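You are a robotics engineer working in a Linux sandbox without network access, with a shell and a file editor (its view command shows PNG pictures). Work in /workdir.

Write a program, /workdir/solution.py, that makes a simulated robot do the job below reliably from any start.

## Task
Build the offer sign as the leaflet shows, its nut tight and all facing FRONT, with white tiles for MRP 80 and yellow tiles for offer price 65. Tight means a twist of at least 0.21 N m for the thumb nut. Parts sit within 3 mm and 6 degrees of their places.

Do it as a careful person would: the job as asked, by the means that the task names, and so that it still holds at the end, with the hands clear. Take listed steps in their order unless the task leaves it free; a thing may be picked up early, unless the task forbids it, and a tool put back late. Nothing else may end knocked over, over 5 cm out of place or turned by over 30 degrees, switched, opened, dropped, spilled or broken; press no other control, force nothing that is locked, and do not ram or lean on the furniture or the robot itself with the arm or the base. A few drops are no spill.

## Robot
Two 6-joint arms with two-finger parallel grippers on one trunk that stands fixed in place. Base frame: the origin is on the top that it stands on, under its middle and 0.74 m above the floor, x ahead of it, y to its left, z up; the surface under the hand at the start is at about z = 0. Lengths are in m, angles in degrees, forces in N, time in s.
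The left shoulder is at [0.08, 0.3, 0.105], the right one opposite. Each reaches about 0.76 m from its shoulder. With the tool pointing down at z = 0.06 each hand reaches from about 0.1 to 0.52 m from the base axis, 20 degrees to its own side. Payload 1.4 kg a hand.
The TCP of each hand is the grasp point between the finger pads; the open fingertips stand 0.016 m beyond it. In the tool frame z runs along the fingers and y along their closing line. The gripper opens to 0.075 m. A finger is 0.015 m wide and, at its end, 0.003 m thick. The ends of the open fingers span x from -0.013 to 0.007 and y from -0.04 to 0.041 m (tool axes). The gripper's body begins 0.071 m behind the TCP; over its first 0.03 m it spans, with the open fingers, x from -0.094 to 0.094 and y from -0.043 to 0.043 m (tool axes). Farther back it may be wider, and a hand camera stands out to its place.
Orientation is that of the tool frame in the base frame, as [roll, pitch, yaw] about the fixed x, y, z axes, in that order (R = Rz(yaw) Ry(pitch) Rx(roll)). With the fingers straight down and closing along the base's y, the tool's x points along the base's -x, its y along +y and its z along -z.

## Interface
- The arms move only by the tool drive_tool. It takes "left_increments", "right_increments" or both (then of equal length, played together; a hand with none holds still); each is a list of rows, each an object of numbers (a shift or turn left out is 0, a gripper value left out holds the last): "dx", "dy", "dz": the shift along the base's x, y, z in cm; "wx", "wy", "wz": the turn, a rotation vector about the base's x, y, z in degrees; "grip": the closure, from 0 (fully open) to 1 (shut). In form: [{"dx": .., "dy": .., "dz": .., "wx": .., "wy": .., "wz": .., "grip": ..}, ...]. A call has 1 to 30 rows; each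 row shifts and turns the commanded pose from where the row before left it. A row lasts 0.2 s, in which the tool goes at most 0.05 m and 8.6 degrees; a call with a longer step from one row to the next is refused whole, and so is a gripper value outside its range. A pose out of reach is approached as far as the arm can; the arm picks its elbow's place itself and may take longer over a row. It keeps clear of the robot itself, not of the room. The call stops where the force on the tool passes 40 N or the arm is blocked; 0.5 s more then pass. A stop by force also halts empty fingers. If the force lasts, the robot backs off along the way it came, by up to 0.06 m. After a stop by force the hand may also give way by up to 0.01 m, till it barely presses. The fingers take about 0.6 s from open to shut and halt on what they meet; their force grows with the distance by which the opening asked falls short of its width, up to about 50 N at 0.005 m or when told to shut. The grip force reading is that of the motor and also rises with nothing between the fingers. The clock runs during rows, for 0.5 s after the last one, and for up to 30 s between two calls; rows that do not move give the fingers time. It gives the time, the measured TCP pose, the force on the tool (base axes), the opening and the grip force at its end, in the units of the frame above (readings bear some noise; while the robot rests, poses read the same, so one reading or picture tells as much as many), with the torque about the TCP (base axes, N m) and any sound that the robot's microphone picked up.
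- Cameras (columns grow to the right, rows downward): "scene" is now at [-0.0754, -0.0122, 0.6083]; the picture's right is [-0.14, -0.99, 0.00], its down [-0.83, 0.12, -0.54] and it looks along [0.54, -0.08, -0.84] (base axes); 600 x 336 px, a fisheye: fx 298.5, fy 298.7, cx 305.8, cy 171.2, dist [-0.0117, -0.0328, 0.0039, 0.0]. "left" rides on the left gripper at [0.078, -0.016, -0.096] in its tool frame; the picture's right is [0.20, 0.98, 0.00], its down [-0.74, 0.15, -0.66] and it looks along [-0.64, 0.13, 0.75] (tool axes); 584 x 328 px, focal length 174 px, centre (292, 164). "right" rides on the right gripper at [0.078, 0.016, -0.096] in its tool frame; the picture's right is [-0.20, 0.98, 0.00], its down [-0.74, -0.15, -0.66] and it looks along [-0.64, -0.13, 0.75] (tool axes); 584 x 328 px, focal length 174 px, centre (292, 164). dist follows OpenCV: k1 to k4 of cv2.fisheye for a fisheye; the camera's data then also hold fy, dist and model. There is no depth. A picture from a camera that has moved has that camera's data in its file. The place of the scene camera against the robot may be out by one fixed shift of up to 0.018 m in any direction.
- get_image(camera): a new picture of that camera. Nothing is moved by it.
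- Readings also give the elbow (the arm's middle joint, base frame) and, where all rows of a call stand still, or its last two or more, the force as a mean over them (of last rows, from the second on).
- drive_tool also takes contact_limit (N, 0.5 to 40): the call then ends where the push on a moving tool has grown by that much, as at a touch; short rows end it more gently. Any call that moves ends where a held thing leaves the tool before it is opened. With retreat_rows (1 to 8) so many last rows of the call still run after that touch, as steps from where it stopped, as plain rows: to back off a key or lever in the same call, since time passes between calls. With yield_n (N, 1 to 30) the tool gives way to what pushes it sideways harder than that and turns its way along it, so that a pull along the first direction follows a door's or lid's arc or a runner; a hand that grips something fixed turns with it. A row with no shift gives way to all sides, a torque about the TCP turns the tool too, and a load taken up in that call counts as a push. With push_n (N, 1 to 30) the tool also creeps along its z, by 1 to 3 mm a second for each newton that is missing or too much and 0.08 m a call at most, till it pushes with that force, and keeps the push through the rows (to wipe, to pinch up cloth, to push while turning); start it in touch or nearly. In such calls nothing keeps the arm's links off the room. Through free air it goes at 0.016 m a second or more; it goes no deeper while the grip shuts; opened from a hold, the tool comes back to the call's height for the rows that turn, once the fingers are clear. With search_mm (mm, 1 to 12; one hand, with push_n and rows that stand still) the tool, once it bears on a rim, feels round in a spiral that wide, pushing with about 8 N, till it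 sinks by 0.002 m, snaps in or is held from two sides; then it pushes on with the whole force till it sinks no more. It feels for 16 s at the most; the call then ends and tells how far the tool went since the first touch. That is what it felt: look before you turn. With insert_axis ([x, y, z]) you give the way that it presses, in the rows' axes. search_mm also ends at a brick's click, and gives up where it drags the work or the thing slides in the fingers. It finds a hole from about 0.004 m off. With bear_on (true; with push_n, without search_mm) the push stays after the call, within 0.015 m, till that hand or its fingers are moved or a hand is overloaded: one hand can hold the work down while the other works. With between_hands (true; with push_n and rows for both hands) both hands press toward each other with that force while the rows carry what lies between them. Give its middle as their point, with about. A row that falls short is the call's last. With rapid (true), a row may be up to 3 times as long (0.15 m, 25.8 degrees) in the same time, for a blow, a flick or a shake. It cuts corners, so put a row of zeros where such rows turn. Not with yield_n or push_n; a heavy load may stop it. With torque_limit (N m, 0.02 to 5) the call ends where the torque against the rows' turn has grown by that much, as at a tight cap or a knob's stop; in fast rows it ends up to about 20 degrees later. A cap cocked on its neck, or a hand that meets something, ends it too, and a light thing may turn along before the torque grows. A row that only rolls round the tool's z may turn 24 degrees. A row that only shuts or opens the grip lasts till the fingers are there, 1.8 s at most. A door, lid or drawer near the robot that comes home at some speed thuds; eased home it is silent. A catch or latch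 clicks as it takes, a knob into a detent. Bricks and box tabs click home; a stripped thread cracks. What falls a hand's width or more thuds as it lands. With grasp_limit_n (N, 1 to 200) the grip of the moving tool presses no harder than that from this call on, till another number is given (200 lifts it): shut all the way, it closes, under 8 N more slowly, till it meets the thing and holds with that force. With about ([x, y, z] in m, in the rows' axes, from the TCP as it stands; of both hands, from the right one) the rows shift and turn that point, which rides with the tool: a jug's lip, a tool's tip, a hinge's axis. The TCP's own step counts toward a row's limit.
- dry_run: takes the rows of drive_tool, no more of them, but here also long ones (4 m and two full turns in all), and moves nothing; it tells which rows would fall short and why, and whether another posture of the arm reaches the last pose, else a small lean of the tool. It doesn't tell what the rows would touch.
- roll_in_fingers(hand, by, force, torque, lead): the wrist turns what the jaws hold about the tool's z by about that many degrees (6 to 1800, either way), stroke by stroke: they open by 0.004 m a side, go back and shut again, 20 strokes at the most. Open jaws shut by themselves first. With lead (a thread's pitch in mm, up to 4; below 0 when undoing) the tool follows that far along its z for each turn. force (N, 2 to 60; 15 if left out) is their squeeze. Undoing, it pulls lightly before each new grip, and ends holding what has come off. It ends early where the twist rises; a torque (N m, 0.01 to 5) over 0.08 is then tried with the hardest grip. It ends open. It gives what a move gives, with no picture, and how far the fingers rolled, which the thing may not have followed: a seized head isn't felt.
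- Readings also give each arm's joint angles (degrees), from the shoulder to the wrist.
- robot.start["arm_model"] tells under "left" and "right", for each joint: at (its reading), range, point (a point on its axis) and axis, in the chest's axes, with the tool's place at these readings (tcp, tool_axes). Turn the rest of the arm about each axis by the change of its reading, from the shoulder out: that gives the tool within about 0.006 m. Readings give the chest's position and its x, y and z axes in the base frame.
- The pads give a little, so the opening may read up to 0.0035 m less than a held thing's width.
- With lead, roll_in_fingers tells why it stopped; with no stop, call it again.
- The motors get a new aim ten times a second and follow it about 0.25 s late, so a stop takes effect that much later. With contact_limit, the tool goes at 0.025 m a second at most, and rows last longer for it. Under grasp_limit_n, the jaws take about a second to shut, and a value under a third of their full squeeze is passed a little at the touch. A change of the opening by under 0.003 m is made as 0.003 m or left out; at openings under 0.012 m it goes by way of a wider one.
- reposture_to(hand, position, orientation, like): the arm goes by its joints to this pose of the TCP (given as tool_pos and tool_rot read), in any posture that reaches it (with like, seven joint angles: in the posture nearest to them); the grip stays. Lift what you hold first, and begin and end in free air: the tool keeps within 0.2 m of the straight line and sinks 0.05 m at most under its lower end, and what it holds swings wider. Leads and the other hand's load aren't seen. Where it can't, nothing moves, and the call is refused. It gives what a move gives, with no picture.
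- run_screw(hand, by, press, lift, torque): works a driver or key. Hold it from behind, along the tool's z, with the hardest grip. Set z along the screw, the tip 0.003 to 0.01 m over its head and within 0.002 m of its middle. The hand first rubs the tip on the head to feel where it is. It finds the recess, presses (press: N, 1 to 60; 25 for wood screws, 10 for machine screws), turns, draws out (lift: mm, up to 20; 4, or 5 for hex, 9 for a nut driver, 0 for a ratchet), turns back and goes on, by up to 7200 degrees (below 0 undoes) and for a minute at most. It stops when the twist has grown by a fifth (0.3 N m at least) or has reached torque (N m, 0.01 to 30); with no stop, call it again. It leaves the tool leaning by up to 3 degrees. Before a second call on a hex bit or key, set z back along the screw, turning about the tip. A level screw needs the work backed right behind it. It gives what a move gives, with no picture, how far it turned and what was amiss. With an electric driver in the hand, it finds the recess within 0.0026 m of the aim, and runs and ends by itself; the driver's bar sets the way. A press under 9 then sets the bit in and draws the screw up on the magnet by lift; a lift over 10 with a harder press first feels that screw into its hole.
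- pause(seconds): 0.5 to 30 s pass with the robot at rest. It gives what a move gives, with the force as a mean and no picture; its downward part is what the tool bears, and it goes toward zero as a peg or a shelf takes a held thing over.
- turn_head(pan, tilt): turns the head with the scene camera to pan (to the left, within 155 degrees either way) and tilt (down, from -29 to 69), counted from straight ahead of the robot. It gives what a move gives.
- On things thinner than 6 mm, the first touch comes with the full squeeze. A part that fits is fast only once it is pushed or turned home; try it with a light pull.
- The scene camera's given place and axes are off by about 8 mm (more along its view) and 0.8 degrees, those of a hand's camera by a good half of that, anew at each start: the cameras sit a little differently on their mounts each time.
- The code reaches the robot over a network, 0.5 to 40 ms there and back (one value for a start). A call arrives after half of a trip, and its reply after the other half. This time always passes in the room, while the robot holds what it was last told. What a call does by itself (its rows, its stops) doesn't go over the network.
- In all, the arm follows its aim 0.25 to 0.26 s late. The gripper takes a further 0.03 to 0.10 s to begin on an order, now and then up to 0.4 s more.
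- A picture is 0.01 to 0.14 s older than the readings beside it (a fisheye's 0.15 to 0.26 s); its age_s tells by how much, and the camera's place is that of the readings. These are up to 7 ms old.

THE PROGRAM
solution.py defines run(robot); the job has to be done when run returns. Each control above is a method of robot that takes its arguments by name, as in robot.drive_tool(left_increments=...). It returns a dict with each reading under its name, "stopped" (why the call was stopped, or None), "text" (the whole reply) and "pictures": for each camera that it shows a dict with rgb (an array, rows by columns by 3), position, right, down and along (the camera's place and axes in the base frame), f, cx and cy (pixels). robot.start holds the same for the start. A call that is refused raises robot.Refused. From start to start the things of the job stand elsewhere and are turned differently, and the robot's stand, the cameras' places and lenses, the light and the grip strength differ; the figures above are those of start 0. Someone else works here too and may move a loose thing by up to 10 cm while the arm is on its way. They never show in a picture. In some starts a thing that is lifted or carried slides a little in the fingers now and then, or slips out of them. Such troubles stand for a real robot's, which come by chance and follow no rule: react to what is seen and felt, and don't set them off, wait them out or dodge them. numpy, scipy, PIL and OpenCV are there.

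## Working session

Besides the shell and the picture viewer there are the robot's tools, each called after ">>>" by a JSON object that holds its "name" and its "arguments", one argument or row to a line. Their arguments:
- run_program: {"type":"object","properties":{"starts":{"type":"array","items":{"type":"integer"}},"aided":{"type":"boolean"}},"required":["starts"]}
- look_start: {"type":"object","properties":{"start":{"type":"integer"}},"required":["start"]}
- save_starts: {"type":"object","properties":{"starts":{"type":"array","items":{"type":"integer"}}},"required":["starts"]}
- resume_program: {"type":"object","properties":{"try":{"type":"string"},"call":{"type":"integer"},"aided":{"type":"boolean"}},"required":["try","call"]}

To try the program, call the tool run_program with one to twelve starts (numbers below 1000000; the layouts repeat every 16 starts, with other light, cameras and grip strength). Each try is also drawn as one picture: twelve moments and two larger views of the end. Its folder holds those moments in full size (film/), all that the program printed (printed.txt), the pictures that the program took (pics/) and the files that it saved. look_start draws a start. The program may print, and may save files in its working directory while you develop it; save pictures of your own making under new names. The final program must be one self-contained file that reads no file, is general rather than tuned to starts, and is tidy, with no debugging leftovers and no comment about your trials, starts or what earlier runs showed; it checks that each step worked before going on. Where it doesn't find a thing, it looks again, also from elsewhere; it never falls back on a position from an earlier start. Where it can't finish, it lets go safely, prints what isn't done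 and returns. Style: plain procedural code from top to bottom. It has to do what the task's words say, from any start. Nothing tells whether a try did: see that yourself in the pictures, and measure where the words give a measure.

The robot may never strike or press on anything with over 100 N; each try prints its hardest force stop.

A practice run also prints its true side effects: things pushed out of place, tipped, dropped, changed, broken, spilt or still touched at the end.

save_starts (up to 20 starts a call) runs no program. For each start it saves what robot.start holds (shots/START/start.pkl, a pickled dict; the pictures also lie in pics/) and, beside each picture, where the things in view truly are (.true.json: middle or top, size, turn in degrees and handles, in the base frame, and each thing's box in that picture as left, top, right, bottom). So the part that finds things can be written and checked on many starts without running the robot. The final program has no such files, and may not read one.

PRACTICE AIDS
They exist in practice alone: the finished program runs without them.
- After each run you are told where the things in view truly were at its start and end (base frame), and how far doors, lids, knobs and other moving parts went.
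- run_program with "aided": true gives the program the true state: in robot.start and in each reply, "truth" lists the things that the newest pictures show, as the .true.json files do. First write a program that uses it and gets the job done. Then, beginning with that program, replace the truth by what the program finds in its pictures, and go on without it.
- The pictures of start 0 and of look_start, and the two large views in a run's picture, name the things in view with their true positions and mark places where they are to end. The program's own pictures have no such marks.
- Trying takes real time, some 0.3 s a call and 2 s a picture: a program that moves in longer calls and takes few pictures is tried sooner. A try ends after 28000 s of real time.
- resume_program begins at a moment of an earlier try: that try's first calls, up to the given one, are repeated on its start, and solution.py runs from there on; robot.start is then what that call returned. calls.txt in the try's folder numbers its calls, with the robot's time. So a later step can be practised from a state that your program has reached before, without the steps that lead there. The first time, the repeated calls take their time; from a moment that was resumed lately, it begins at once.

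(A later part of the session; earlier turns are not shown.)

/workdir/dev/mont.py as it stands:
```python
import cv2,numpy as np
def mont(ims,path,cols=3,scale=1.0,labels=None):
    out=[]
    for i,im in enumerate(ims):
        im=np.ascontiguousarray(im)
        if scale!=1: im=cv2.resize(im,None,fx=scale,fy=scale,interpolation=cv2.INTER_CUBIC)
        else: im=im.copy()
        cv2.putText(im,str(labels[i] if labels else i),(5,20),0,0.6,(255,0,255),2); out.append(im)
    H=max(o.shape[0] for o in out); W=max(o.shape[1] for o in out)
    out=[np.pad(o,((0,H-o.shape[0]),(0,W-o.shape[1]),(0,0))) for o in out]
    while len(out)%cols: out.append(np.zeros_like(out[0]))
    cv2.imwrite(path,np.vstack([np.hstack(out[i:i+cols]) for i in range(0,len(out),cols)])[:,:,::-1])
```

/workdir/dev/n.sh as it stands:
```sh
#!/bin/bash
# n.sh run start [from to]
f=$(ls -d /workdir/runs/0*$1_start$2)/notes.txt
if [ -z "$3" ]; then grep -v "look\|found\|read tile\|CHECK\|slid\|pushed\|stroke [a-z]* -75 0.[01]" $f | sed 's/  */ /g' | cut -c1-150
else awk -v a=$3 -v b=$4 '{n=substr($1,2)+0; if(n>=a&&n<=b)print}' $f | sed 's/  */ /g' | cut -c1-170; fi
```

```bash
cd /workdir; cat src/n_build.py
```

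```text
from m_site import *
# ---------------------------------------------------------------- fitting a part into its seat

LINED_UP = {"rail": spread_of(0.35, 0.35, 1.2, 1.2, 1.2, 0.6), "header": spread_of(0.4, 0.4, 1.2, 1.2, 0.4, 0.15),
            "column": spread_of(0.35, 0.35, 1.2, 1.2, 1.2, 20), "nut": spread_of(0.35, 0.35, 1.2, 1.2, 1.2, 20),
            "white": spread_of(0.4, 0.4, 1.2, 1.2, 1.2, 1), "yellow": spread_of(0.4, 0.4, 1.2, 1.2, 1.2, 1)}
SLIDES = ((0.3, 0.3), (2, 3), (6, 10), (15, 25))  # of a part in the fingers: millimetres and degrees


def tips_of(name):
    """The points of a part that have to enter."""
    return np.outer((-LEG_X, LEG_X) if name == "header" else (0,), X)


def heights_over(s, name, pose):
    return apply(inverse(pose) @ pose_of(s, name), tips_of(name))[:, 2]


def shoulder_way(s, name):
    """Twist of a held part, in its own frame, and the rise of its tips, for a turn of the shoulder."""
    thing = s.things[name]
    way = adjoint(inverse(thing.pose)) @ joint_twists(thing.parent, s.arms[thing.parent].q)[:, 1]
    return way, way[2] + np.cross(way[3:], tips_of(name))[:, 2]


def post_observer(s, name, mouth, depth, shunned):
    """Brings the other hand's camera to where it sees the part and its seat across the holding hand's view.

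    Lines of sight near the shunned ones count for little. Gives the cameras to work with.
    """
    hand = parent_of(s, name)
    along = sight_of(s, hand, mouth)
    points = skin_of(s, name)
    spots = np.vstack([points[::len(points) // 12 + 1], apply(mouth, np.repeat(tips_of(name), 6, 0))])
    coming = [(label, raised(pose, height), solids) for label, pose, solids in hand_bodies(s, hand)
              for height in (0.05, -depth / 2, -depth - 0.015)]

    def across(sight):
        fresh = np.prod([ramp(sight @ old, 1.05, 0.3) for old in shunned[-2:]], axis=0)
        return fresh * np.linalg.norm(np.cross(sight, along), axis=1) * from_aside(sight) * ramp(-sight[:, 2], 0, 0.45)

    if go_to_view(s, [OTHER[hand]], spots, across, coming) is None:
        return [hand]
    shunned.append(sight_of(s, OTHER[hand], mouth))
    return [hand, OTHER[hand]]


def sight_of(s, hand, pose):
    line = (pose - pose_of(s, hand + " camera"))[:3, 3]
    return line / np.linalg.norm(line)


def see_in_hand(s, name, parent, cameras, wanted, slides):
    """Looks how a held part lies to its seat; gives the number of cameras that show it well.

    Till that is the number wanted, more and more slide in the fingers is allowed for.
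    """
    for distance, angle in slides:
        allow_for_slide(s, name, distance, angle)
        fits = [look(s, camera).fits for camera in cameras]
        count = sum(fits_well(fit[name]) for fit in fits)
        if count >= wanted:
            break
    seats = [fit[parent] for fit in fits if fit[parent] is not None]
    if seats and max(fit.share for fit in seats) < 0.3:
        raise Setback(f"the {parent} isn't where it was")
    return count


def line_up(s, name, parent, mouth, cameras, wanted):
    """Sets the part just over the mouth, where a dip of the shoulder alone takes it in."""
    thing = s.things[name]

    def goal():
        way, rises = shoulder_way(s, name)
        return pose_of(s, parent) @ mouth @ from_twist(0.003 * way / rises.max())

    move_part(s, name, raised(goal(), 0.002), pace=0.5, rest=2)
    for attempt in range(4):
        settle(s, thing.parent, goal(), thing.pose, LINED_UP[thing.kind])
        wanted = see_in_hand(s, name, parent, cameras, wanted, SLIDES[:3])
        if not wanted:
            raise Setback(f"the {name} can't be made out in the fingers")
        off = to_twist(inverse(goal()) @ pose_of(s, name))
        note("lined", name, off, s)
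        if attempt and (np.abs(off) < 1.3 * LINED_UP[thing.kind]).all():
            return
    settle(s, thing.parent, goal(), thing.pose, LINED_UP[thing.kind])


def dip(s, name, mouth, depth):
    """Lowers a part by the shoulder alone: while the other joints stick, it keeps its line."""
    hand = parent_of(s, name)
    arm, sink = s.arms[hand], (-(heights_over(s, name, mouth) + depth) / shoulder_way(s, name)[1]).max()
    shoulder = np.eye(6)[1] * (sink + arm.sticks[1, 1] - arm.sticks[:, 1].mean())
    drive(s, hand, [arm.q + arm.sticks.mean(0) + share * shoulder for share in (0.4, 0.6, 0.8, 1)], rest=3)
    note("dip", hand, inverse(mouth) @ pose_of(s, name), s)


def lower(s, name, mouth, depth):
    """Lets a part that has entered down till it is on its seat or catches."""
    while heights_over(s, name, mouth).max() > -depth + 0.0015:
        height = heights_over(s, name, mouth).mean()
        aim = max(height - (0.009 if height > -0.02 else 0.025), -depth - 0.003)
        move_part(s, name, raised(mouth, aim), pace=0.3, rest=3)
        note("lower", parent_of(s, name), aim * 1e3, inverse(mouth) @ pose_of(s, name), s)
        if height - heights_over(s, name, mouth).mean() < max(0.3 * (height - aim), MM):
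            return


def confirm(s, name, cameras):
    """Makes sure that a part shows where it has been put; if it doesn't, it counts as lost."""
    if any([fits_well(look(s, camera).fits[name]) for camera in cameras]):
        return
    for weigh in (from_aside, from_above):
        if fits_well(inspect(s, skin_of(s, name), weigh).fits[name]):
            return
    forget(s, name)
    raise Setback(f"the {name} isn't where it was put")


def insert(s, name, parent, seat):
    """Takes a held part into its seat and lets go of it. Where it catches on the way, it is lined up there anew."""
    def mouth():
        return pose_of(s, parent) @ raised(seat, depth)

    hand, depth, ledge, shunned = parent_of(s, name), RIMS[parent] - seat[2, 3], 0.0, []
    park(s, OTHER[hand])
    carry_to(s, name, raised(mouth(), 0.018))
    see_in_hand(s, name, parent, [hand], 1, SLIDES[1:3])
    for attempt in range(6):
        if attempt % 3 == 0:
            cameras = post_observer(s, name, mouth(), depth, shunned)
            count = see_in_hand(s, name, parent, cameras, 1, SLIDES[1:])
        if attempt == 0 and (name == "header" or count < len(cameras) and name != "nut"):
            cameras = post_observer(s, name, mouth(), depth, shunned)
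            count = see_in_hand(s, name, parent, cameras, 1, SLIDES[1:])
        line_up(s, name, parent, raised(seat, depth + ledge), cameras, max(count, 1))
        checkpoint(s, f"{name[-3:].strip()}{attempt}".replace(" ", ""))
        dip(s, name, raised(mouth(), ledge), min(0.0042 if name == "header" else 0.0055, depth + ledge))
        allow_for_slide(s, name, 1.5, 1.5)
        look(s, cameras[-1])
        if heights_over(s, name, mouth()).max() < ledge - 0.002:
            lower(s, name, mouth(), depth)
        heights = heights_over(s, name, mouth())
        if heights.max() < -depth + 0.003:
            break
        note("NOT IN", name, heights * 1e3)
        ledge = heights.max() if heights.max() < -0.008 and attempt % 3 < 2 else 0.0
        move_part(s, name, raised(pose_of(s, name), ledge + 0.007 - heights.min()), pace=0.3)
    else:
        raise Setback(f"the {name} doesn't go in")
    let_go(s, name, parent, seat, spread_of(0.5, 0.5, 2, 1.5, 0.7, 1.5 * (name not in ROUND)))
    loosen(s, "foot", spread_of(0.5, 0.5, 0, 0, 0, 0.4))
    confirm(s, name, cameras[::-1])
    note("placed", name, inverse(seat) @ s.things[name].pose, s)


def is_seated(s, name, parent, seat):
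    """The rail's turn about the rod is left to be set when the nut is on."""
    if parent_of(s, name) != parent:
        return False
    off = to_twist(inverse(seat) @ s.things[name].pose)
    return (np.abs(off) < spread_of(2.5, 2.5, 2.2, 5, 3, 3 if parent == "rail" else 360)).all()


def clear_the_way(s, steps):
    """Gets the foot, and the parts of the next two steps, to where they can be worked with."""
    if parent_of(s, "rail") != "foot" and not foot_is_placed(s):
        locate(s, *LOOSE)
        if not s.rail_checked:
            check_rail_front(s)
            park(s, *HANDS)
        place_foot(s, steps)
    for k, (name, parent, seat) in enumerate(steps[:2]):
        if parent_of(s, name) == "table" and name in LOOSE:
            if name == "rail" and not s.rail_checked:
                check_rail_front(s)
            later = as_built(s, pose_of(s, "foot"), steps[:k])
            if needs_detour(later, name, station(later, parent, seat)):
                set_aside(s, name, later, station(later, parent, seat))
                locate(s, name)


def mount(s, steps):
    """Does the first of the steps: fetches the part and seats it."""
    name, parent, seat = steps[0]
    if parent_of(s, name) not in HANDS:
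        locate(s, "foot", name)
        if is_seated(s, name, parent, seat):
            return
        clear_the_way(s, steps)
        carry = best_carry(s, name, station_of(s, name), station(s, parent, seat))
        if carry is None:
            raise Setback(f"no hand can take the {name} to its seat")
        pick(s, name, carry)
    insert(s, name, parent, seat)
    if not is_seated(s, name, parent, seat):
        raise Setback(f"the {name} doesn't sit right")


# ---------------------------------------------------------------- the nut

NUT_PITCH = 0.00125
SNUG, TIGHT = 0.22, 0.52  # readings of the twist; about 0.1 N m of them is the wrist's own friction
SQUARE = 1.2 * DEG  # the most by which the rail may be turned against the foot


def fingertip_height(s, hand):
    tips = FINGER_TIP + [0, s.arms[hand].width / 2, 0]
    return apply(pose_of(s, hand), np.vstack([tips, tips * [1, -1, 1]]))[:, 2].min()


def reach_for_nut(s):
    """Brings the open fingers round the nut on the rod; gives the hand, and the sag that it has to allow for."""
    nut = pose_of(s, "nut")
    approach(s, "nut", screwing_hand(nut), inverse(nut) @ screwing_poses(nut, STROKE), 0.04, HOLDS["nut"].opening)
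    return SimpleNamespace(hand=screwing_hand(nut), sag=0.0)


def turn_nut(s, grip, angles, force, limit):
    """One stroke through the angles, with the fingertips clear of the rail, or till the twist has reached the limit.

    Gives the twist. Fingers that roll off the nut show that it is snug.
    """
    def way(start, end):
        steps = np.linspace(start, end, int(abs(end - start) / (6 * DEG)) + 2)[1:]
        return within_reach(s, hand, screwing_poses(raised(pose_of(s, "nut"), grip.sag), steps))

    hand, nut = grip.hand, s.things["nut"]
    follow_freely(s, hand, way(-s.arms[hand].q[5], angles[0]))
    for _ in range(3):
        low = pose_of(s, "nut")[2, 3] + FINGERTIP_RISE - fingertip_height(s, hand)
        grip.sag = np.clip(grip.sag + 0.7 * low, -0.003, 0.006)
        if abs(low) < 0.0015:
            break
        follow(s, hand, way(angles[0], angles[0]), rest=2)
    grasp(s, "nut", hand, force)
    for start, end in zip(angles, angles[1:]):
        try:
            follow(s, hand, way(start, end), rest=2)
        except Setback:
            if s.arms[hand].width > 0.029:
                raise
        twist = abs(s.reading[hand + "_ft_torque"][2]) if s.arms[hand].width > 0.029 else SNUG
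        if twist >= limit or s.arms[hand].width <= 0.029:
            break
    note("stroke", hand, end / DEG, twist, s, (fingertip_height(s, hand) - pose_of(s, "nut")[2, 3]) * 1e3, grip.sag * 1e3)
    nut.pose[2, 3] = max(nut.pose[2, 3] + NUT_PITCH * (end - angles[0]) / (2 * np.pi), NUT_SEAT)
    relax(s, hand)
    set_opening(s, hand, 0.046)
    return twist


def find_rail_turn(s):
    """Seeks the rail at all angles to which the nut may have dragged it, and enters it there."""
    park(s, *HANDS)
    pic, yaws = look(s, "scene"), yaw_of(s.things["rail"].pose) + np.arange(-130, 46) * DEG
    points = apply(turn(2, yaws), face_points(np.linspace(-0.13, 0.13, 27), 0, NUT_SEAT - 0.004))
    red = sample(pic.maps[..., RED], project(pic, apply(relative(s, "foot", pic.camera)[0], points))).mean(1)
    yaw = yaws[ndimage.uniform_filter1d(red, 15).argmax()]
    enter(s, "rail", "foot", shift(0, 0, RAIL_SEAT) @ turn(2, yaw), spread_of(0.5, 0.5, 0.3, 0.3, 0.3, 3))
    note("rail turn", yaw / DEG, red.max())
    if not fits_well(fit_picture(s, pic, ["rail"])["rail"]):
        raise Setback("the rail can't be made out on the rod")


def leave_nut(s, grip):
    """Draws the hand up, and looks how high the nut sits and how the rail is turned."""
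    enter(s, "nut", "foot", s.things["nut"].pose, spread_of(0.2, 0.2, 2, 0.3, 0.3, 0))
    loosen(s, "foot", spread_of(1, 1, 0, 0, 0, 1.5))
    loosen(s, "rail", spread_of(0, 0, 0, 0, 0, 2))
    line_to(s, grip.hand, raised(pose_of(s, grip.hand), 0.035), pace=0.6, rest=2)
    if in_doubt("rail", look(s, grip.hand).fits["rail"]):
        find_rail_turn(s)
    inspect(s, skin_of(s, "nut"), from_aside)
    note("nut", "nut", s.things["nut"].pose, s.things["rail"].pose, s)


def rail_is_square(s):
    return abs(yaw_of(s.things["rail"].pose)) < SQUARE


def square_rail(s):
    """Turns the rail about the rod to face the foot's front, having slackened the nut."""
    if s.things["nut"].pose[2, 3] < NUT_SEAT + 0.002:
        grip, s.nut_snug = reach_for_nut(s), False
        turn_nut(s, grip, np.array([-STROKE, STROKE]), 200, np.inf)
        leave_nut(s, grip)
    for _ in range(5):
        if rail_is_square(s):
            return
        hand, end = take_for_drag(s, "rail", pose_of(s, "rail") @ turn(2, -yaw_of(s.things["rail"].pose)))
        hold = relative(s, hand, "rail")[0]
        follow(s, hand, within_reach(s, hand, level_path(pose_of(s, "rail"), end)[1:] @ hold), pace=0.3, rest=2)
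        settle(s, hand, end, inverse(hold), spread_of(1, 1, 2, 2, 2, 0.4))
        let_go_of_rail(s)
        look(s, hand)
        note("squared", "rail", s.things["rail"].pose, s)
    raise Setback("the rail doesn't get square")


def let_go_of_rail(s):
    yaw = yaw_of(relative(s, "rail", "foot")[0])
    let_go(s, "rail", "foot", shift(0, 0, RAIL_SEAT) @ turn(2, yaw), spread_of(0.5, 0.5, 0.3, 0.3, 0.3, 3))


def tighten_nut(s):
    """Runs the nut down in a light grip, then draws it tight in the hardest one."""
    if not rail_is_square(s):
        square_rail(s)
    grip = reach_for_nut(s)
    for _ in range(22):
        s.nut_snug = s.nut_snug or turn_nut(s, grip, np.linspace(STROKE, -STROKE, 4), 20, SNUG) >= SNUG
    tight = any(turn_nut(s, grip, np.arange(40, -41, -4) * DEG, 200, TIGHT) >= TIGHT for _ in range(3))
    leave_nut(s, grip)
    if not tight or s.things["nut"].pose[2, 3] > NUT_SEAT + 0.002:
        s.nut_snug = False
        raise Setback("the nut isn't tight on the rail")
    if not rail_is_square(s):
        raise Setback("the rail has turned with the nut")


# ---------------------------------------------------------------- the job

PRICES = [("white", "8"), ("white", "0"), ("yellow", "6"), ("yellow", "5")]


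def recover(s):
    """Frees both hands from whatever they are at; a carried part stays in the fingers."""
    for hand, arm in s.arms.items():
        if held_by(s, hand) == "foot":
            let_go_of_foot(s)
        if held_by(s, hand) == "rail" and parent_of(s, "nut") == "foot":
            let_go_of_rail(s)
        if not held_by(s, hand) and arm.width < 0.033:
            set_opening(s, hand, arm.width + 0.02)
        for _ in range(5):
            cramped = arm_room(s, hand, arm.q, arm.width, obstacles(s, HANDS), load_of(s, hand)) < 0.008
            if cramped and pose_of(s, hand)[2, 3] < 0.27:
                line_to(s, hand, raised(pose_of(s, hand), 0.03), pace=0.4)


def persist(s, action, *arguments):
    """Does an action, and after a setback does it again."""
    for attempt in range(8):
        try:
            if attempt:
                recover(s)
            return action(s, *arguments)
        except (Setback, s.robot.Refused) as setback:
            print(f"Setback: {setback}")
            note("SETBACK", setback)
    raise Setback(f"{action.__name__} failed")


def build(s):
    rouse(s)
    persist(s, survey)
    tiles = persist(s, read_tiles, PRICES)
    steps = [("column", "foot", shift(0, 0, FOOT_TOP)), ("rail", "foot", shift(0, 0, RAIL_SEAT)),
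             ("nut", "foot", shift(0, 0, THREAD_START))]
    steps += [(name, "rail", shift(x, 0, SLOT_FLOOR)) for name, x in zip(tiles, SLOT_X)]
    steps += [("header", "rail", shift(0, 0, SLOT_FLOOR))]
    for k, (name, _, _) in enumerate(steps):
        checkpoint(s, f"step{k}")
        persist(s, mount, steps[k:])
        if name == "nut":
            persist(s, tighten_nut)
    park(s, *HANDS)


def run(robot):
    s = dev_state(robot)
    try:
        build(s)
    except Setback as setback:
        print(f"Not done: {setback}")
```

```bash
cd /workdir; cat src/g_fit.py src/k_seek.py
```

```text
from f_filter import *
# ---------------------------------------------------------------- fitting the parts to a picture

PIXEL_NOISE = 0.9
FIT_SLACK = spread_of(0.12, 0.12, 0.12, 0.06, 0.06, 0.06)  # what a close picture can't tell, however many edges it has


def prepare(s, camera, picture):
    """A picture with its lens data and material maps."""
    rgb = picture["rgb"].astype(np.float32)
    pic = SimpleNamespace(camera=camera + " camera", rgb=rgb, size=np.array(rgb.shape[1::-1]), slopes={},
                          focal=np.array([picture["f"], picture.get("fy", picture["f"])]),
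                          centre=np.array([picture["cx"], picture["cy"]]) - 0.5,
                          dist=np.r_[picture["dist"][::-1], 1] if picture.get("model") == "fisheye" else None)
    colour = table_colour(pic, pose_of(s, pic.camera))
    if colour is not None:
        s.table[camera] = colour
    pic.table = s.table.get(camera, np.full(3, np.percentile(rgb, 70))).astype(np.float32)
    pic.maps = material_maps(cv2.GaussianBlur(rgb, (0, 0), 0.6) / pic.table)
    return pic


def unhidden(pic, bodies, name, eye, points):
    """Which points, given in the camera's frame, lie in the picture with nothing before them."""
    keep = in_frame(pic, points)
    for other, pose, solids in bodies:
        if other != pic.camera and keep.any():
            local = inverse(pose) @ eye
            grow = -0.4 * MM if other == name else 0.8 * MM
            keep[keep] = ~hides(solids, local[:3, 3], apply(local, points[keep]), grow)
    return keep


def visible_rows(pic, bodies, name, part, eye, view):
    """The edges of a part that show when it has the pose `view` in the camera's frame."""
    rows = facing_edges(part, inverse(view)[:3, 3])
    bodies = [body for body in bodies if body[0] != name] + [(name, eye @ view, part.solids)]
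    rows = rows[unhidden(pic, bodies, name, eye, apply(view, rows[:, :3]))]
    sight = rows[:, :3] - inverse(view)[:3, 3]
    return rows[np.linalg.norm(np.cross(sight, rows[:, 3:6]), axis=1) > 0.3 * np.linalg.norm(sight, axis=1)]


def edge_image(pic, rows, view):
    """Pixels and normals of the edge samples, and how the pixels move with a twist of the part."""
    pixel = project(pic, apply(view, rows[:, :3]))
    moves = np.stack([project(pic, apply(view, rows[:, :3] + 1e-6 * axis)) - pixel for axis in np.eye(3)], -1) / 1e-6
    tangent = np.einsum("nij,nj->ni", moves, rows[:, 3:6])
    normal = tangent[:, ::-1] * [-1, 1] / np.linalg.norm(tangent, axis=1, keepdims=True)
    motion = np.concatenate([moves, np.cross(rows[:, None, :3], moves)], -1)
    left, right = rows[:, 6].astype(int), rows[:, 7].astype(int)
    return SimpleNamespace(pixel=pixel, normal=normal, motion=motion, slope=np.einsum("ni,nij->nj", normal, motion),
                           facing=rows[:, 8], left=left, right=right,
                           border=(left < METAL) & (left != right) & (right != HOLE))


def material_slopes(pic, blur):
    if blur not in pic.slopes:
        maps = cv2.GaussianBlur(pic.maps[..., :METAL], (0, 0), blur)
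        pic.slopes[blur] = np.stack(np.gradient(maps, axis=(1, 0)), -1) * blur * 2.5
    return pic.slopes[blur]


def rough_twist(pic, edges, cov):
    """Random search, within the covariance, for the twist that lays the outline on its material's border."""
    values, vectors = np.linalg.eigh(cov)
    root, use = vectors * np.sqrt(np.maximum(values, 0)), edges.border
    motion, random = edges.motion[use] @ root, np.random.default_rng(0)
    best, scale, reach = np.zeros(6), 1.0, np.sqrt((motion ** 2).sum() / use.sum())
    while reach * scale > 1:
        tries = best + scale * np.vstack([np.zeros(6), random.normal(size=(1500, 6))])
        pixels = np.rint(edges.pixel[use] + np.einsum("nij,kj->kni", motion, tries)).astype(int)
        columns, rows = np.moveaxis(np.clip(pixels, 0, pic.size - 1), -1, 0)
        slopes = material_slopes(pic, int(np.clip(0.6 * reach * scale + 0.5, 1, 4)))[rows, columns, edges.left[use]]
        score = -np.minimum((slopes * edges.normal[use]).sum(-1), 0.2).mean(1)
        best, scale = tries[np.argmax(score - 0.008 * (tries ** 2).sum(1))], 0.4 * scale
    return root @ best


def distinctness(edges):
    """How much each edge sample counts: less where they crowd, little beside a band too thin or too glancing to show its colour."""
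    gaps = edges.pixel[:, None] - edges.pixel
    distance, across = np.linalg.norm(gaps, axis=2), np.abs(np.einsum("nmi,ni->nm", gaps, edges.normal))
    thin = (np.abs(edges.normal @ edges.normal.T) > 0.97) & (across > 0.4) & (across < 2.5) & (distance < 6)
    return np.where(thin.any(1) | (edges.facing < 0.25), 0.2, 1) / np.maximum((distance < 2).sum(1) / 2, 1)


def fit_part(pic, bodies, name, part, eye, view, cov):
    """Fits a part's edges, starting from its expected pose in the camera's frame; None if too little shows."""
    rows = visible_rows(pic, bodies, name, part, eye, view)
    edges = edge_image(pic, rows, view)
    coloured = edges.border.sum() >= 10
    if not coloured and (edges.left == METAL).sum() < 20:
        return None
    slack = np.diag(FIT_SLACK ** 2) * max(1, np.linalg.norm(view[:3, 3]) / 0.15) ** 3
    prior = np.linalg.inv(cov + slack)
    twist, widest = rough_twist(pic, edges, cov) if coloured else np.zeros(6), 3.0
    for step in range(6):
        fitted = view @ from_twist(twist)
        if step in (0, 3):
            rows = visible_rows(pic, bodies, name, part, eye, fitted)
            if len(rows) < 10:
                return None
        edges = edge_image(pic, rows, fitted)
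        spread = np.clip(np.sqrt(np.einsum("ni,ij,nj->n", edges.slope, cov, edges.slope)), 0.9, max(widest, 0.9))
        offset, trust = find_edges(pic, edges, spread)
        change = np.zeros(6)
        for _ in range(3):
            weights = trust / (1 + ((offset - edges.slope @ change) / (0.6 * spread)) ** 2) ** 2 / PIXEL_NOISE ** 2
            weight = edges.slope.T @ (edges.slope * weights[:, None])
            pull = edges.slope.T @ (weights * offset)
            change = np.linalg.solve(weight + prior, pull - prior @ twist)
        twist, widest = twist + change, 0.7 * widest
    found = (trust > 0.2) & (np.abs(offset - edges.slope @ change) < 1)
    metal = edges.left == METAL
    telling = [edges.border] * int(coloured) + [metal] * int(not coloured or name == "column" and metal.sum() >= 20)
    counted = np.array(telling) * distinctness(edges)
    measured = np.linalg.solve(weight + 1e-3 * prior, pull + 1e-3 * prior @ change)
    return SimpleNamespace(
        view=fitted @ from_twist(change), measured=fitted @ from_twist(measured), edges=edges, found=found,
        weight=weight @ np.linalg.inv(np.eye(6) + slack @ weight),
        share=(counted @ found / np.maximum(counted.sum(1), 5)).max(), surprise=twist @ prior @ twist,
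        lengthwise=np.average(found, weights=edges.slope[:, 0] ** 2 + 1e-9))


def fits_well(fit):
    return fit is not None and fit.share > 0.45 and fit.surprise < 45


def fit_into_estimate(s, pic, name, label, part, offset=np.eye(4)):
    """Fits a part that rides on `name` and, if it fits, takes it into the estimate."""
    view, slope = relative(s, name, pic.camera)
    slope = adjoint(inverse(offset)) @ slope
    fit = fit_part(pic, all_bodies(s), label, part, pose_of(s, pic.camera), view @ offset, slope @ s.cov @ slope.T)
    if fit is not None and parent_of(s, name) in HANDS and np.linalg.norm((fit.view - view)[:3, 3]) > 0.005:
        fit.share *= 0.68  # a long slide in the fingers takes clearer proof
    if fits_well(fit):
        weight = fit.weight
        if name in HANDS:
            weight = weight @ np.linalg.inv(np.eye(6) + np.diag(spread_of(0.4, 0.25, 0.6, 0.3, 0.3, 0.3) ** 2) @ weight)
        observe(s, name, pic.camera, fit.measured, weight, offset)
    return fit


def fit_fingers(s, pic, hand):
    """The open fingers in the hand's own picture tell how the camera sits on it."""
    for side, finger in FINGERS.items():
        fit_into_estimate(s, pic, hand, f"{hand} finger {side}", finger, finger_offset(s, hand, side))


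def fit_picture(s, pic, names=PARTS):
    """Takes all parts that show into the estimate; gives the fit of each, None where it doesn't show."""
    fits = {}
    for again in (False, True):
        for name in names:
            if name in s.things and not (again and (fits[name] is None or fits_well(fits[name]))):
                fits[name] = fit_into_estimate(s, pic, name, name, s.things[name].model)
    return fits
from j_plan import *
# ---------------------------------------------------------------- keeping track of the table

OVERVIEWS = np.array([[-50, -10, 97, 83, 0, 0], [-20, -8, 93, 82, 15, 35]]) * DEG  # postures of the left arm


def differs(a, b, distance, angle):
    return np.linalg.norm((a - b)[:3, 3]) > distance or abs(wrap(yaw_of(a) - yaw_of(b))) > angle


def catch_up(s, pic, name):
    """Seeks a loose part near its last place, and enters it anew if it has been moved; tells whether it has."""
    fit = find(s, pic, name, pose_of(s, name))
    if fit is None or likeness(s, pic, name, fit) < 0.6:
        return False
    move = inverse(pose_of(s, name)) @ pose_of(s, pic.camera) @ fit.view
    turned = {"foot": np.abs(yaw_of(move)), "rail": np.abs(wrap(2 * yaw_of(move))) / 2}.get(name, 0)
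    if np.linalg.norm(move[:2, 3]) < 0.007 and turned < 3 * DEG:
        return False
    enter_found(s, pic, name, fit)
    note("moved", name, move)
    return True


def in_doubt(name, fit):
    return fit is not None and (fit.share < (0.5 if name in ROUND else 0.7) or name == "rail" and fit.lengthwise < 0.4)


def look(s, camera):
    """Takes a picture into the estimate; gives it, with the fits of the parts and the names of those that have moved."""
    pic = prepare(s, camera, s.robot.get_image(camera=camera)["pictures"][camera])
    if camera in HANDS and s.arms[camera].width > 0.03 and not held_by(s, camera):
        fit_fingers(s, pic, camera)
    pic.fits = fit_picture(s, pic, [name for name in PARTS if camera in HANDS or name not in TILES + ["header"]])
    pic.doubtful = [name for name in LOOSE if parent_of(s, name) == "table" and in_doubt(name, pic.fits[name])]
    pic.moved = [name for name in pic.doubtful if camera == "scene" and catch_up(s, pic, name)]
    pic.fits.update(fit_picture(s, pic, pic.moved))
    note(s, pic)
    return pic


def find_missing(s, pic):
    for name in ("rack", "stand") + LOOSE:
        fit = None if name in s.things else find(s, pic, name, s.last_seen.get(name))
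        if fit is not None:
            enter_found(s, pic, name, fit)
            note("found", name, round(likeness(s, pic, name, fit), 2), s)


def check_table(s):
    """Looks over the whole table with both arms out of the way."""
    park(s, *HANDS)
    pic = look(s, "scene")
    find_missing(s, pic)
    map_clutter(s, pic)


def inspect(s, spots, weigh, keep_clear=()):
    """Looks at the spots with the hand that sees them best; gives the picture."""
    park(s, *HANDS)
    hand = go_to_view(s, HANDS, spots, weigh, keep_clear)
    if hand is None:
        raise Setback("no hand gets a view")
    return look(s, hand)


def locate(s, *names):
    """Makes sure that the parts' places are known; what the head doesn't see, the hands search for."""
    check_table(s)
    patches = [np.array([x, y, 0]) for x in (0.13, 0.3, 0.45) for y in (0, -0.18, 0.18, -0.38, 0.38)]
    unknown = [("unknown", np.eye(4), [box(0.3, 1, 1.4, 0, 0.11)])]
    for name in names:
        near = s.last_seen.get(name, shift(0.2, 0, 0))[:3, 3]
        for patch in sorted(patches, key=lambda patch: np.linalg.norm(patch - near)):
            if name not in s.things:
                find_missing(s, inspect(s, patch + np.c_[rectangle(0, 0, 0.14, 0.14), np.zeros(4)], from_above, unknown))
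        if name not in s.things:
            raise Setback(f"the {name} is nowhere to be seen")


def from_above(sight):
    return -sight[:, 2]


def from_aside(sight):
    return np.hypot(sight[:, 0], sight[:, 1])


def rouse(s):
    """Lifts the arms out of the head's view and finds the parts from there."""
    for hand in HANDS:
        follow_freely(s, hand, [np.array([0, 5, 70, 65, 0, 0]) * DEG, PARKED[hand]])
    s.robot.turn_head(pan=0, tilt=60)
    picture = s.robot.get_image(camera="scene")["pictures"]["scene"]
    enter(s, "scene camera", "table", given_eye(picture), spread_of(10, 10, 14, 0.8, 0.8, 0.8))
    pic = prepare(s, "scene", picture)
    find_missing(s, pic)
    fit_picture(s, pic, ("rack", "stand") + LOOSE)
    map_clutter(s, pic)


def survey(s):
    """Gets to know each arm's errors from a few looks of its own, and makes sure of all parts."""
    shown = set()
    for hand in HANDS:
        park(s, OTHER[hand])
        for posture in OVERVIEWS:
            if try_travel(s, hand, posture * np.array([SIDE[hand], 1, 1, 1, SIDE[hand], SIDE[hand]])):
                pic = look(s, hand)
                shown |= {name for name in pic.fits if fits_well(pic.fits[name])}
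                find_missing(s, pic)
                map_clutter(s, look(s, "scene"))
    locate(s, "rack", "stand", *LOOSE)
    for name in ROUND:
        if name not in shown and not fits_well(inspect(s, skin_of(s, name), from_above).fits[name]):
            s.lookalikes.append(s.things.pop(name).pose)
            raise Setback(f"what was taken for the {name} is something else")


# ---------------------------------------------------------------- reading the print

# The tiles' digits as 12 rows of 8 dots, a byte a row.
GLYPHS = {digit: np.unpackbits(np.frombuffer(bytes.fromhex(dots), np.uint8)) for digit, dots in (
    ("0", "3c7e666666666666667e7e3c"), ("3", "3c7e66660e1c0e06667e7e3c"), ("5", "7e7e60607e7e0606667e7e3c"),
    ("6", "3c7e6660607e7e66667e7e3c"), ("7", "7e7e0e0e0c1c183838383870"), ("8", "3c7e66667e3c7e66667e7e3c"))}


def face_points(x, y, z):
    return np.stack(np.meshgrid(x, y, z), -1).transpose(2, 0, 1, 3).reshape(-1, 3)


def colours_at(s, pic, name, points):
    """Colours of points on a part, and which of them show."""
    points = apply(relative(s, name, pic.camera)[0], points)
    return sample(pic.rgb, project(pic, points[None]))[0], unhidden(pic, all_bodies(s), name, pose_of(s, pic.camera), points)


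def read_tiles(s, wanted):
    """Reads the digits in the rack; gives the names of the tiles with the wanted colours and digits."""
    dots, tiles = face_points((np.arange(8) - 3.5) * 0.00275, -0.006, 0.0565 - np.arange(12) * 0.003), {}
    for _ in range(3):
        unread, inward = [name for name in TILES if name not in tiles.values()], pose_of(s, "rack")[:3, 1]
        spots = np.vstack([apply(pose_of(s, name), dots[[0, 7, -8, -1]]) for name in unread or TILES])
        pic = inspect(s, spots, lambda sight: np.maximum(sight @ inward, 0))
        for name in unread:
            colours, shows = colours_at(s, pic, name, dots)
            if shows.mean() > 0.75:
                match, digit = max((-np.corrcoef(colours[shows, 1], glyph[shows])[0, 1], digit) for digit, glyph in GLYPHS.items())
                note("read", name, digit, match)
                if match > 0.7:
                    tiles[s.things[name].kind, digit] = name
        if all(tile in tiles for tile in wanted):
            return [tiles[tile] for tile in wanted]
    raise Setback("the digits can't be read")


def check_rail_front(s):
    """Looks at a long side of the rail: only its front bears white lettering."""
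    across = pose_of(s, "rail")[:3, 1]
    spots = apply(pose_of(s, "rail"), face_points(np.linspace(-0.11, 0.11, 6), (-0.014, 0.014), 0.017))
    pic = inspect(s, spots, lambda sight: np.abs(sight @ across))
    side, pale = np.sign(inverse(relative(s, "rail", pic.camera)[0])[1, 3]), []
    for x in (np.r_[-0.086:-0.06:0.002, 0.036:0.11:0.002], np.r_[-0.125:-0.095:0.004, -0.05:0.025:0.004]):
        colours, shows = colours_at(s, pic, "rail", face_points(-side * x, side * 0.014, np.r_[0.011:0.024:0.002]))
        pale.append((colours[shows, 1] > 0.55 * colours[shows, 0]).mean() if shows.mean() > 0.3 else np.nan)
    lettering, plain = pale
    note("rail front", side, lettering, plain)
    if not (fits_well(pic.fits["rail"]) and plain < 0.08 and (lettering < 0.05 or lettering > 0.2)):
        raise Setback("the rail's lettering can't be made out")
    if (lettering > 0.2) != (side < 0):
        turn_round(s, "rail")
    s.rail_checked = True
```

```bash
cd /workdir/dev; ./n.sh 31 39 | tail -40; cat vw.py util.py hook.py
```

```text
#245 273s lined column [-0.1 -0. -0.2 0.7 0.6 -0.5] err [-7.8 1. 0.8 0. ]
#247 275s lined column [-0.1 -0. -0.1 0.6 0.7 -0.5] err [-7.8 1. 0.9 0. ]
#248 276s dip left [ 0.7 -0.5 -5.9 1.4 1.6 -0.5] F=[-1.2 1.8 -1. ] T=[-0.03, 0.0, 0.03] w=23.3
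#250 278s lower left -15.2 [ -0.8 0.6 -15.7 0.2 0.3 -0.3] F=[ 2. -4.3 3.9] T=[0.13, 0.01, 0.0] w=23.3
#251 279s lower left -24.7 [ -0.6 0.4 -21.2 -0.4 -0.4 -0.2] F=[ 1.1 -1.8 3.5] T=[0.1, 0.04, -0.09] w=23.3
#252 281s lower left -46.2 [ -0.6 0.5 -45.3 -0.1 0. -0.1] F=[ 1. -2. 2.5] T=[0.06, 0.03, -0.04] w=23.3
#253 282s lower left -70.3 [ -0.7 0.2 -70.3 -0.1 0. -0.1] F=[ 1.3 -2. 2.4] T=[0.06, 0.05, -0.06] w=23.3
#254 283s lower left -95.3 [ -0.8 -0.2 -95. 0. 0.1 -0.2] F=[1.2 1. 2.5] T=[0.02, 0.03, -0.09] w=23.3
#255 284s lower left -120 [ -0.8 0.1 -119.6 0. 0.1 -0.2] F=[0.7 1. 4.4] T=[0.15, 0.04, -0.06] w=23.3
#260 288s placed column [-0.1 0. 0.3 -0.1 -0.2 -0. ] err [-7.7 -0.1 0.4 0. ]
#265 293s PICK rail left 1 [ 0. 0. 22.5 0. -7. 0. ]
#277 303s lifted left F=[ 0.3 -0.3 -5. ] T=[0.0, -0.12, -0.02] w=27.9
#291 330s lined rail [ 0.5 0.3 -1.4 0.4 0.8 0.5] err [-8.3 1. 0.6 0.3]
#303 341s lined rail [ 0.1 0. -1.2 0.1 0.8 0.5] err [-7.8 0.9 0.8 0.3]
#304 342s dip left [ 0.3 0.2 -5.2 0.7 1.5 0.5] F=[-1.3 1.7 -0.9] T=[0.01, 0.01, -0.06] w=27.9
#306 345s lower left -14.5 [ -0.3 1. -15.8 -0.2 0.4 0.5] F=[ 3.4 -5.8 2.8] T=[0.03, 0.07, -0.04] w=27.9
#307 346s lower left -24.8 [ -0.2 0.8 -21.4 -0.6 -0.6 0.3] F=[ 2.7 -3. 5.3] T=[0.02, 0.11, 0.05] w=27.9
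#308 348s lower left -46.4 [ 0.1 0.4 -47.1 0. 0.1 0.1] F=[0.7 0.1 1.7] T=[0.0, 0.06, 0.06] w=27.9
#309 350s lower left -53 [ -0.2 0.7 -50.2 0.1 0.1 0.1] F=[ 1.2 -1.4 6.6] T=[0.09, 0.06, 0.06] w=27.9
#314 353s placed rail [-0.3 0.5 0.1 -0.5 0.1 0.2] err [-7.8 0.6 0.1 -0.1]
#319 358s PICK nut left 1 [ 0. 0. 19.5 0. 0. 180. ]
#329 365s lifted left F=[-0. 0.2 -4. ] T=[-0.01, -0.05, 0.01] w=30.4
#340 378s lined nut [ 0.2 -0. 0. -0. 0.3 0.8] err [-7.7 1. 0. 0. ]
#342 379s lined nut [ 0.2 -0. 0. -0.1 0.3 0.8] err [-7.7 1. 0. 0. ]
#343 381s dip left [ 0.3 -0.1 -5.3 0.8 1.2 0.8] F=[-1.4 5.4 -2.6] T=[-0.05, -0.02, -0.02] w=30.4
#345 383s lower left -12 [-0.1 -0.6 -8.6 -0.2 0.2 0.2] F=[ 2.4 -6.5 5.8] T=[0.19, 0.1, 0.04] w=30.2
#350 387s placed nut [ 0. -0.2 0.7 -0. 0. -0. ] err [-8.9 0.9 0.8 0. ]
#479 595s stroke left -25 0.47 F=[ 3. -6.8 2.7] T=[0.08, -0.04, 0.47] w=30.6 5.1 2.14
#486 601s stroke left 32 0.56 F=[-3.8 7.2 -0.4] T=[0.1, -0.02, 0.56] w=30.1 5.27 2.73
#495 609s nut nut [ 0. -0.2 120.2 -0.3 0.1 -0. ] [-0.6 0.6 86.2 0. -0. 0.2] err [-9. 0.6 0.2 0. ]
#498 611s PICK tile 2 right 0.701 [ 0. 0. 53. 0. 21. 0.]
#509 618s lifted right F=[-0.4 -1.2 -4.2] T=[-0.03, -0.06, 0.05] w=11.2
#527 635s SETBACK the tile 2 can't be made out in the fingers
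#549 651s SETBACK the tile 2 can't be made out in the fingers
#569 667s SETBACK the tile 2 can't be made out in the fingers
#584 678s SETBACK the tile 2 can't be made out in the fingers
#599 690s SETBACK the tile 2 can't be made out in the fingers
#615 703s SETBACK the tile 2 can't be made out in the fingers
#632 717s SETBACK the tile 2 can't be made out in the fingers
#647 729s SETBACK the tile 2 can't be made out in the fingers
from util import *
note=lambda *a:None
ims=[]
for spec in sys.argv[1].split('+'):
    run,ns=spec.split(':'); L={it['n']:it for it in load(run)}
    for n in map(int,ns.split(',')):
        while L[n]['name']!='get_image': n+=1
        it=L[n]; s=state(it); c,p=picture(it); pic=SimpleNamespace(rgb=p['rgb']); fits={}
        if c+' camera' in s.things and len(sys.argv)<3:
            pic=prepare(s,c,p)
            if c in HANDS and s.arms[c].width>0.03 and not held_by(s,c): fit_fingers(s,pic,c)
            fits=fit_picture(s,pic); print(n,c,fitline(fits))
        im=overlay(pic,fits,2); cv2.putText(im,f'{run} {n}',(5,25),0,.8,(255,0,255),2); ims.append(im)
if len(ims)>1:
    W=876 if len(ims)<=4 else 584; cols=2 if len(ims)<=4 else 3
    ims=[cv2.resize(im,(W,W*328//584),interpolation=cv2.INTER_AREA) for im in ims]
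    ims+=[0*ims[0]]*(-len(ims)%cols); ims=[np.vstack([np.hstack(ims[k:k+cols]) for k in range(0,len(ims),cols)])]
cv2.imwrite('/workdir/v/a.png',ims[0][...,::-1])
import sys,pickle,time,glob,re,os
from mont import mont
_src=[re.sub(r'^from (?:[a-z]_\w+) import \*\n','',open(f).read(),flags=re.M) for f in sorted(glob.glob('/workdir/src/[a-z]_*.py'))+['/workdir/dev/hook.py']]
for _f,_t in zip(sorted(glob.glob('/workdir/src/[a-z]_*.py'))+['/workdir/dev/hook.py'],_src): exec(compile(('\n' if 'a_math' not in _f and 'hook' not in _f else '')+_t,_f,'exec'))
def overlay(pic,fits,scale=2):
    im=cv2.resize(pic.rgb.astype(np.uint8),None,fx=scale,fy=scale,interpolation=cv2.INTER_CUBIC)
    for n,f in fits.items():
        if f is None: continue
        ok=fits_well(f)
        for p,g in zip(f.edges.pixel,f.found):
            p=(p+0.5)*scale-0.5
            cv2.circle(im,(int(p[0]*16),int(p[1]*16)),max(16,scale*5),((0,255,255) if g else (0,0,255)) if ok else ((255,160,0) if g else (255,0,255)),-1,cv2.LINE_AA,4)
    return im
def folder(run):
    run=str(run); a,_,b=run.partition('/')
    return sorted(glob.glob(f'/workdir/runs/{int(a):03d}_start{b or "*"}'))[0]
def load(run):
    f=open(folder(run)+'/log.pkl','rb'); L=[]
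    while True:
        try: L.append(pickle.load(f))
        except (EOFError,pickle.UnpicklingError): return L
def picture(item):
    (c,p),=item['reply']['pictures'].items(); return c,{**p,'rgb':cv2.imdecode(p['rgb'],1)}
def state(item): return thaw(item['state'])
def ck(run,label): return thaw(pickle.load(open(folder(run)+f'/ck_{label}.pkl','rb'))[0])
# ---- development logging
import pickle, copy, time
np.set_printoptions(precision=2,suppress=True,linewidth=200)
TN={'sign foot':'foot','price rail':'rail','sign column':'column','thumb nut':'nut','header board':'header'}
for _k,_n in enumerate(['zero','three','eight','five','six','seven']): TN[_n+' tile']='tile %d'%_k
U=np.array([1e3,1e3,1e3,57.3,57.3,57.3])
def truth_poses(truth):
    out={}
    for t in truth or []:
        if t['name'] in TN:
            c=t['centre']; out[TN[t['name']]]=shift(c[0],c[1],c[2]-t['size'][2]/2)@turn(2,t['yaw']*DEG)
    return out
def freeze(s):
    st=copy.copy(s); st.robot=None; st.clutter=None; st.reading={a:b for a,b in st.reading.items() if a!='pictures'}
    st.things={a:SimpleNamespace(**{**vars(b),'model':None}) for a,b in st.things.items()}
    return pickle.dumps(st)
SPY=[None]
class Spy:
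    def __init__(self,robot):
        self.robot=robot; self.start=robot.start; self.Refused=robot.Refused; self.n=0; self.s=None; self.truth={}; self.log=open('log.pkl','wb'); self.notes=open('notes.txt','w'); SPY[0]=self; self.t0=time.time()
    def __getattr__(self,name):
        def call(**k):
            state=freeze(self.s) if name=='get_image' and self.s is not None else None
            r=getattr(self.robot,name)(**k); self.n+=1
            self.truth.update(truth_poses(r.get('truth')))
            rr=dict(r)
            if rr.get('pictures'): rr['pictures']={c:{**p,'rgb':cv2.imencode('.png',p['rgb'])[1]} for c,p in rr['pictures'].items()}
            pickle.dump(dict(n=self.n,name=name,args=k,reply=rr,state=state),self.log); self.log.flush()
            return r
        return call
def fitline(fits): return ' '.join(f"{n.replace('tile ','t')[:4]}:{f.share:.2f}{'' if fits_well(f) else '!'}" for n,f in fits.items() if f is not None)
def err(s,name):
    T=SPY[0] and SPY[0].truth.get(name)
    if T is None or name not in s.things: return None
    P=pose_of(s,name); return np.r_[(P[:3,3]-T[:3,3])*1e3,wrap(yaw_of(P)-yaw_of(T))/DEG*(name not in ROUND)].round(1)
def short(s,h):
    r=s.reading; return f"F={np.array(r.get(h+'_mean force',r[h+'_wrist_force'])).round(1)} T={r[h+'_ft_torque']} w={r[h+'_width']*1e3:.1f}"
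def note(*a):
    out=[]
    if SPY[0] is None and not __import__('os').environ.get('V'): return
    for x in a:
        if isinstance(x,SimpleNamespace) and hasattr(x,'fits'): out.append('   look '+x.camera[:5]+' '+fitline(x.fits))
        elif isinstance(x,SimpleNamespace) and hasattr(x,'arms'):
            if len(a)>1 and isinstance(a[1],str) and a[1] in PARTS: out.append(f'err {err(x,a[1])}')
            if len(a)>1 and isinstance(a[1],str) and a[1] in HANDS: out.append(short(x,a[1]))
        elif isinstance(x,np.ndarray) and x.shape==(6,): out.append(str((x*U).round(1)))
        elif isinstance(x,np.ndarray) and x.shape==(4,4): out.append(str((to_twist(x)*U).round(1)))
        elif isinstance(x,float): out.append(f'{x:.3g}')
        else: out.append(str(x))
    p=SPY[0]
    if p is None: print(*out)
    else: print(f'#{p.n} {time.time()-p.t0:.0f}s',*out,file=p.notes,flush=True)
def checkpoint(s,label):
    open(f'ck_{label}.pkl','wb').write(pickle.dumps((freeze(s),s.robot.n,s.robot.truth))); note('CHECKPOINT',label)
def thaw(data):
    s=pickle.loads(data)
    for t in s.things.values(): t.model=MODELS.get(t.kind)
    for k,v in dict(lookalikes=[]).items(): vars(s).setdefault(k,v)
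    if np.ndim(s.heights): s.clutter=2*CELL*(ndimage.distance_transform_edt(s.heights[...,None]<=np.arange(60)*2*CELL)-0.5)
    return s
def restore(robot,run,label):
    import glob
    data,n,truth=pickle.load(open(glob.glob(f'/workdir/runs/{run}/ck_{label}.pkl')[0],'rb'))
    s=thaw(data); s.robot=Spy(robot); s.robot.n=n; s.robot.truth=truth; s.robot.s=s
    return s
def dev_state(robot):
    robot=Spy(robot); s=new_state(robot); robot.s=s; return s
```

```bash
cd /workdir/dev; ./n.sh 31 39 496 552; python vw.py 31/39:513,519,525,526
```

```text
#498 611s look scene foot:0.92 rail:0.98 rack:0.92 stan:0.70 nut:0.93
#498 611s PICK tile 2 right 0.701 [ 0. 0. 53. 0. 21. 0.]
#502 614s look right rack:0.58 t0:0.89 t1:1.00 t2:0.97 t3:0.83 t4:0.92 t5:0.87
#504 615s look right rack:0.76 t1:1.00 t2:0.88 t4:0.95 t5:0.85
#509 618s lifted right F=[-0.4 -1.2 -4.2] T=[-0.03, -0.06, 0.05] w=11.2
#512 623s look right foot:1.00 rail:1.00 rack:0.62 stan:0.91 head:1.00 t1:0.69 t2:0.64
#513 625s look right foot:1.00 rail:1.00 rack:0.68 stan:0.88 head:1.00 t1:0.64
#514 626s look right foot:1.00 rail:1.00 rack:0.69 stan:0.88 head:1.00 t1:0.64
#515 626s look right foot:1.00 rail:1.00 rack:0.68 stan:0.91 head:1.00 t1:0.64
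#516 628s look right foot:0.94 rail:1.00 rack:0.68 stan:0.90 head:0.99 t1:0.72
#517 628s look right foot:0.94 rail:1.00 rack:0.68 stan:0.91 head:0.99 t1:0.83
#518 629s look right foot:0.94 rail:1.00 rack:0.78 stan:0.88 head:1.00 t1:0.72
#525 634s look right foot:1.00 rail:0.97 rack:0.94 stan:0.93 head:1.00
#526 634s look right foot:1.00 rail:0.93 rack:0.97 stan:0.93 head:1.00
#527 635s look right foot:1.00 rail:0.93 rack:0.80 stan:0.91 head:1.00
#527 635s SETBACK the tile 2 can't be made out in the fingers
#531 638s look right foot:1.00 rail:1.00 rack:0.68 stan:0.90 head:0.99 t1:0.61
#532 638s look right foot:1.00 rail:1.00 rack:0.67 stan:0.90 head:1.00 t1:0.61
#533 640s look right foot:1.00 rail:1.00 rack:0.67 stan:0.91 head:1.00 t1:0.61
#534 641s look right foot:1.00 rail:1.00 rack:0.67 stan:0.93 head:1.00 t1:0.61
#535 641s look right foot:1.00 rail:1.00 rack:0.68 stan:0.90 head:1.00 t1:0.61
#536 643s look right foot:1.00 rail:1.00 rack:0.68 stan:0.90 head:0.99 t1:0.61
#537 643s look right foot:1.00 rail:1.00 rack:0.68 stan:0.88 head:1.00 t1:0.61
#538 644s look right foot:1.00 rail:1.00 rack:0.68 stan:0.93 head:1.00 t1:0.61
#547 650s look right foot:1.00 rail:1.00 rack:0.83 stan:0.93 head:1.00
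#548 651s look right foot:1.00 rail:1.00 rack:0.80 stan:0.90 head:1.00
#549 651s look right foot:1.00 rail:1.00 rack:0.83 stan:0.90 head:1.00
#549 651s SETBACK the tile 2 can't be made out in the fingers
513 right foot:1.00 rail:1.00 rack:0.68 stan:0.88 head:1.00 t1:0.64
525 right foot:1.00 rail:0.97 rack:0.94 stan:0.93 head:1.00
525 right foot:1.00 rail:0.97 rack:0.94 stan:0.93 head:1.00
526 right foot:1.00 rail:0.93 rack:0.97 stan:0.93 head:1.00
```

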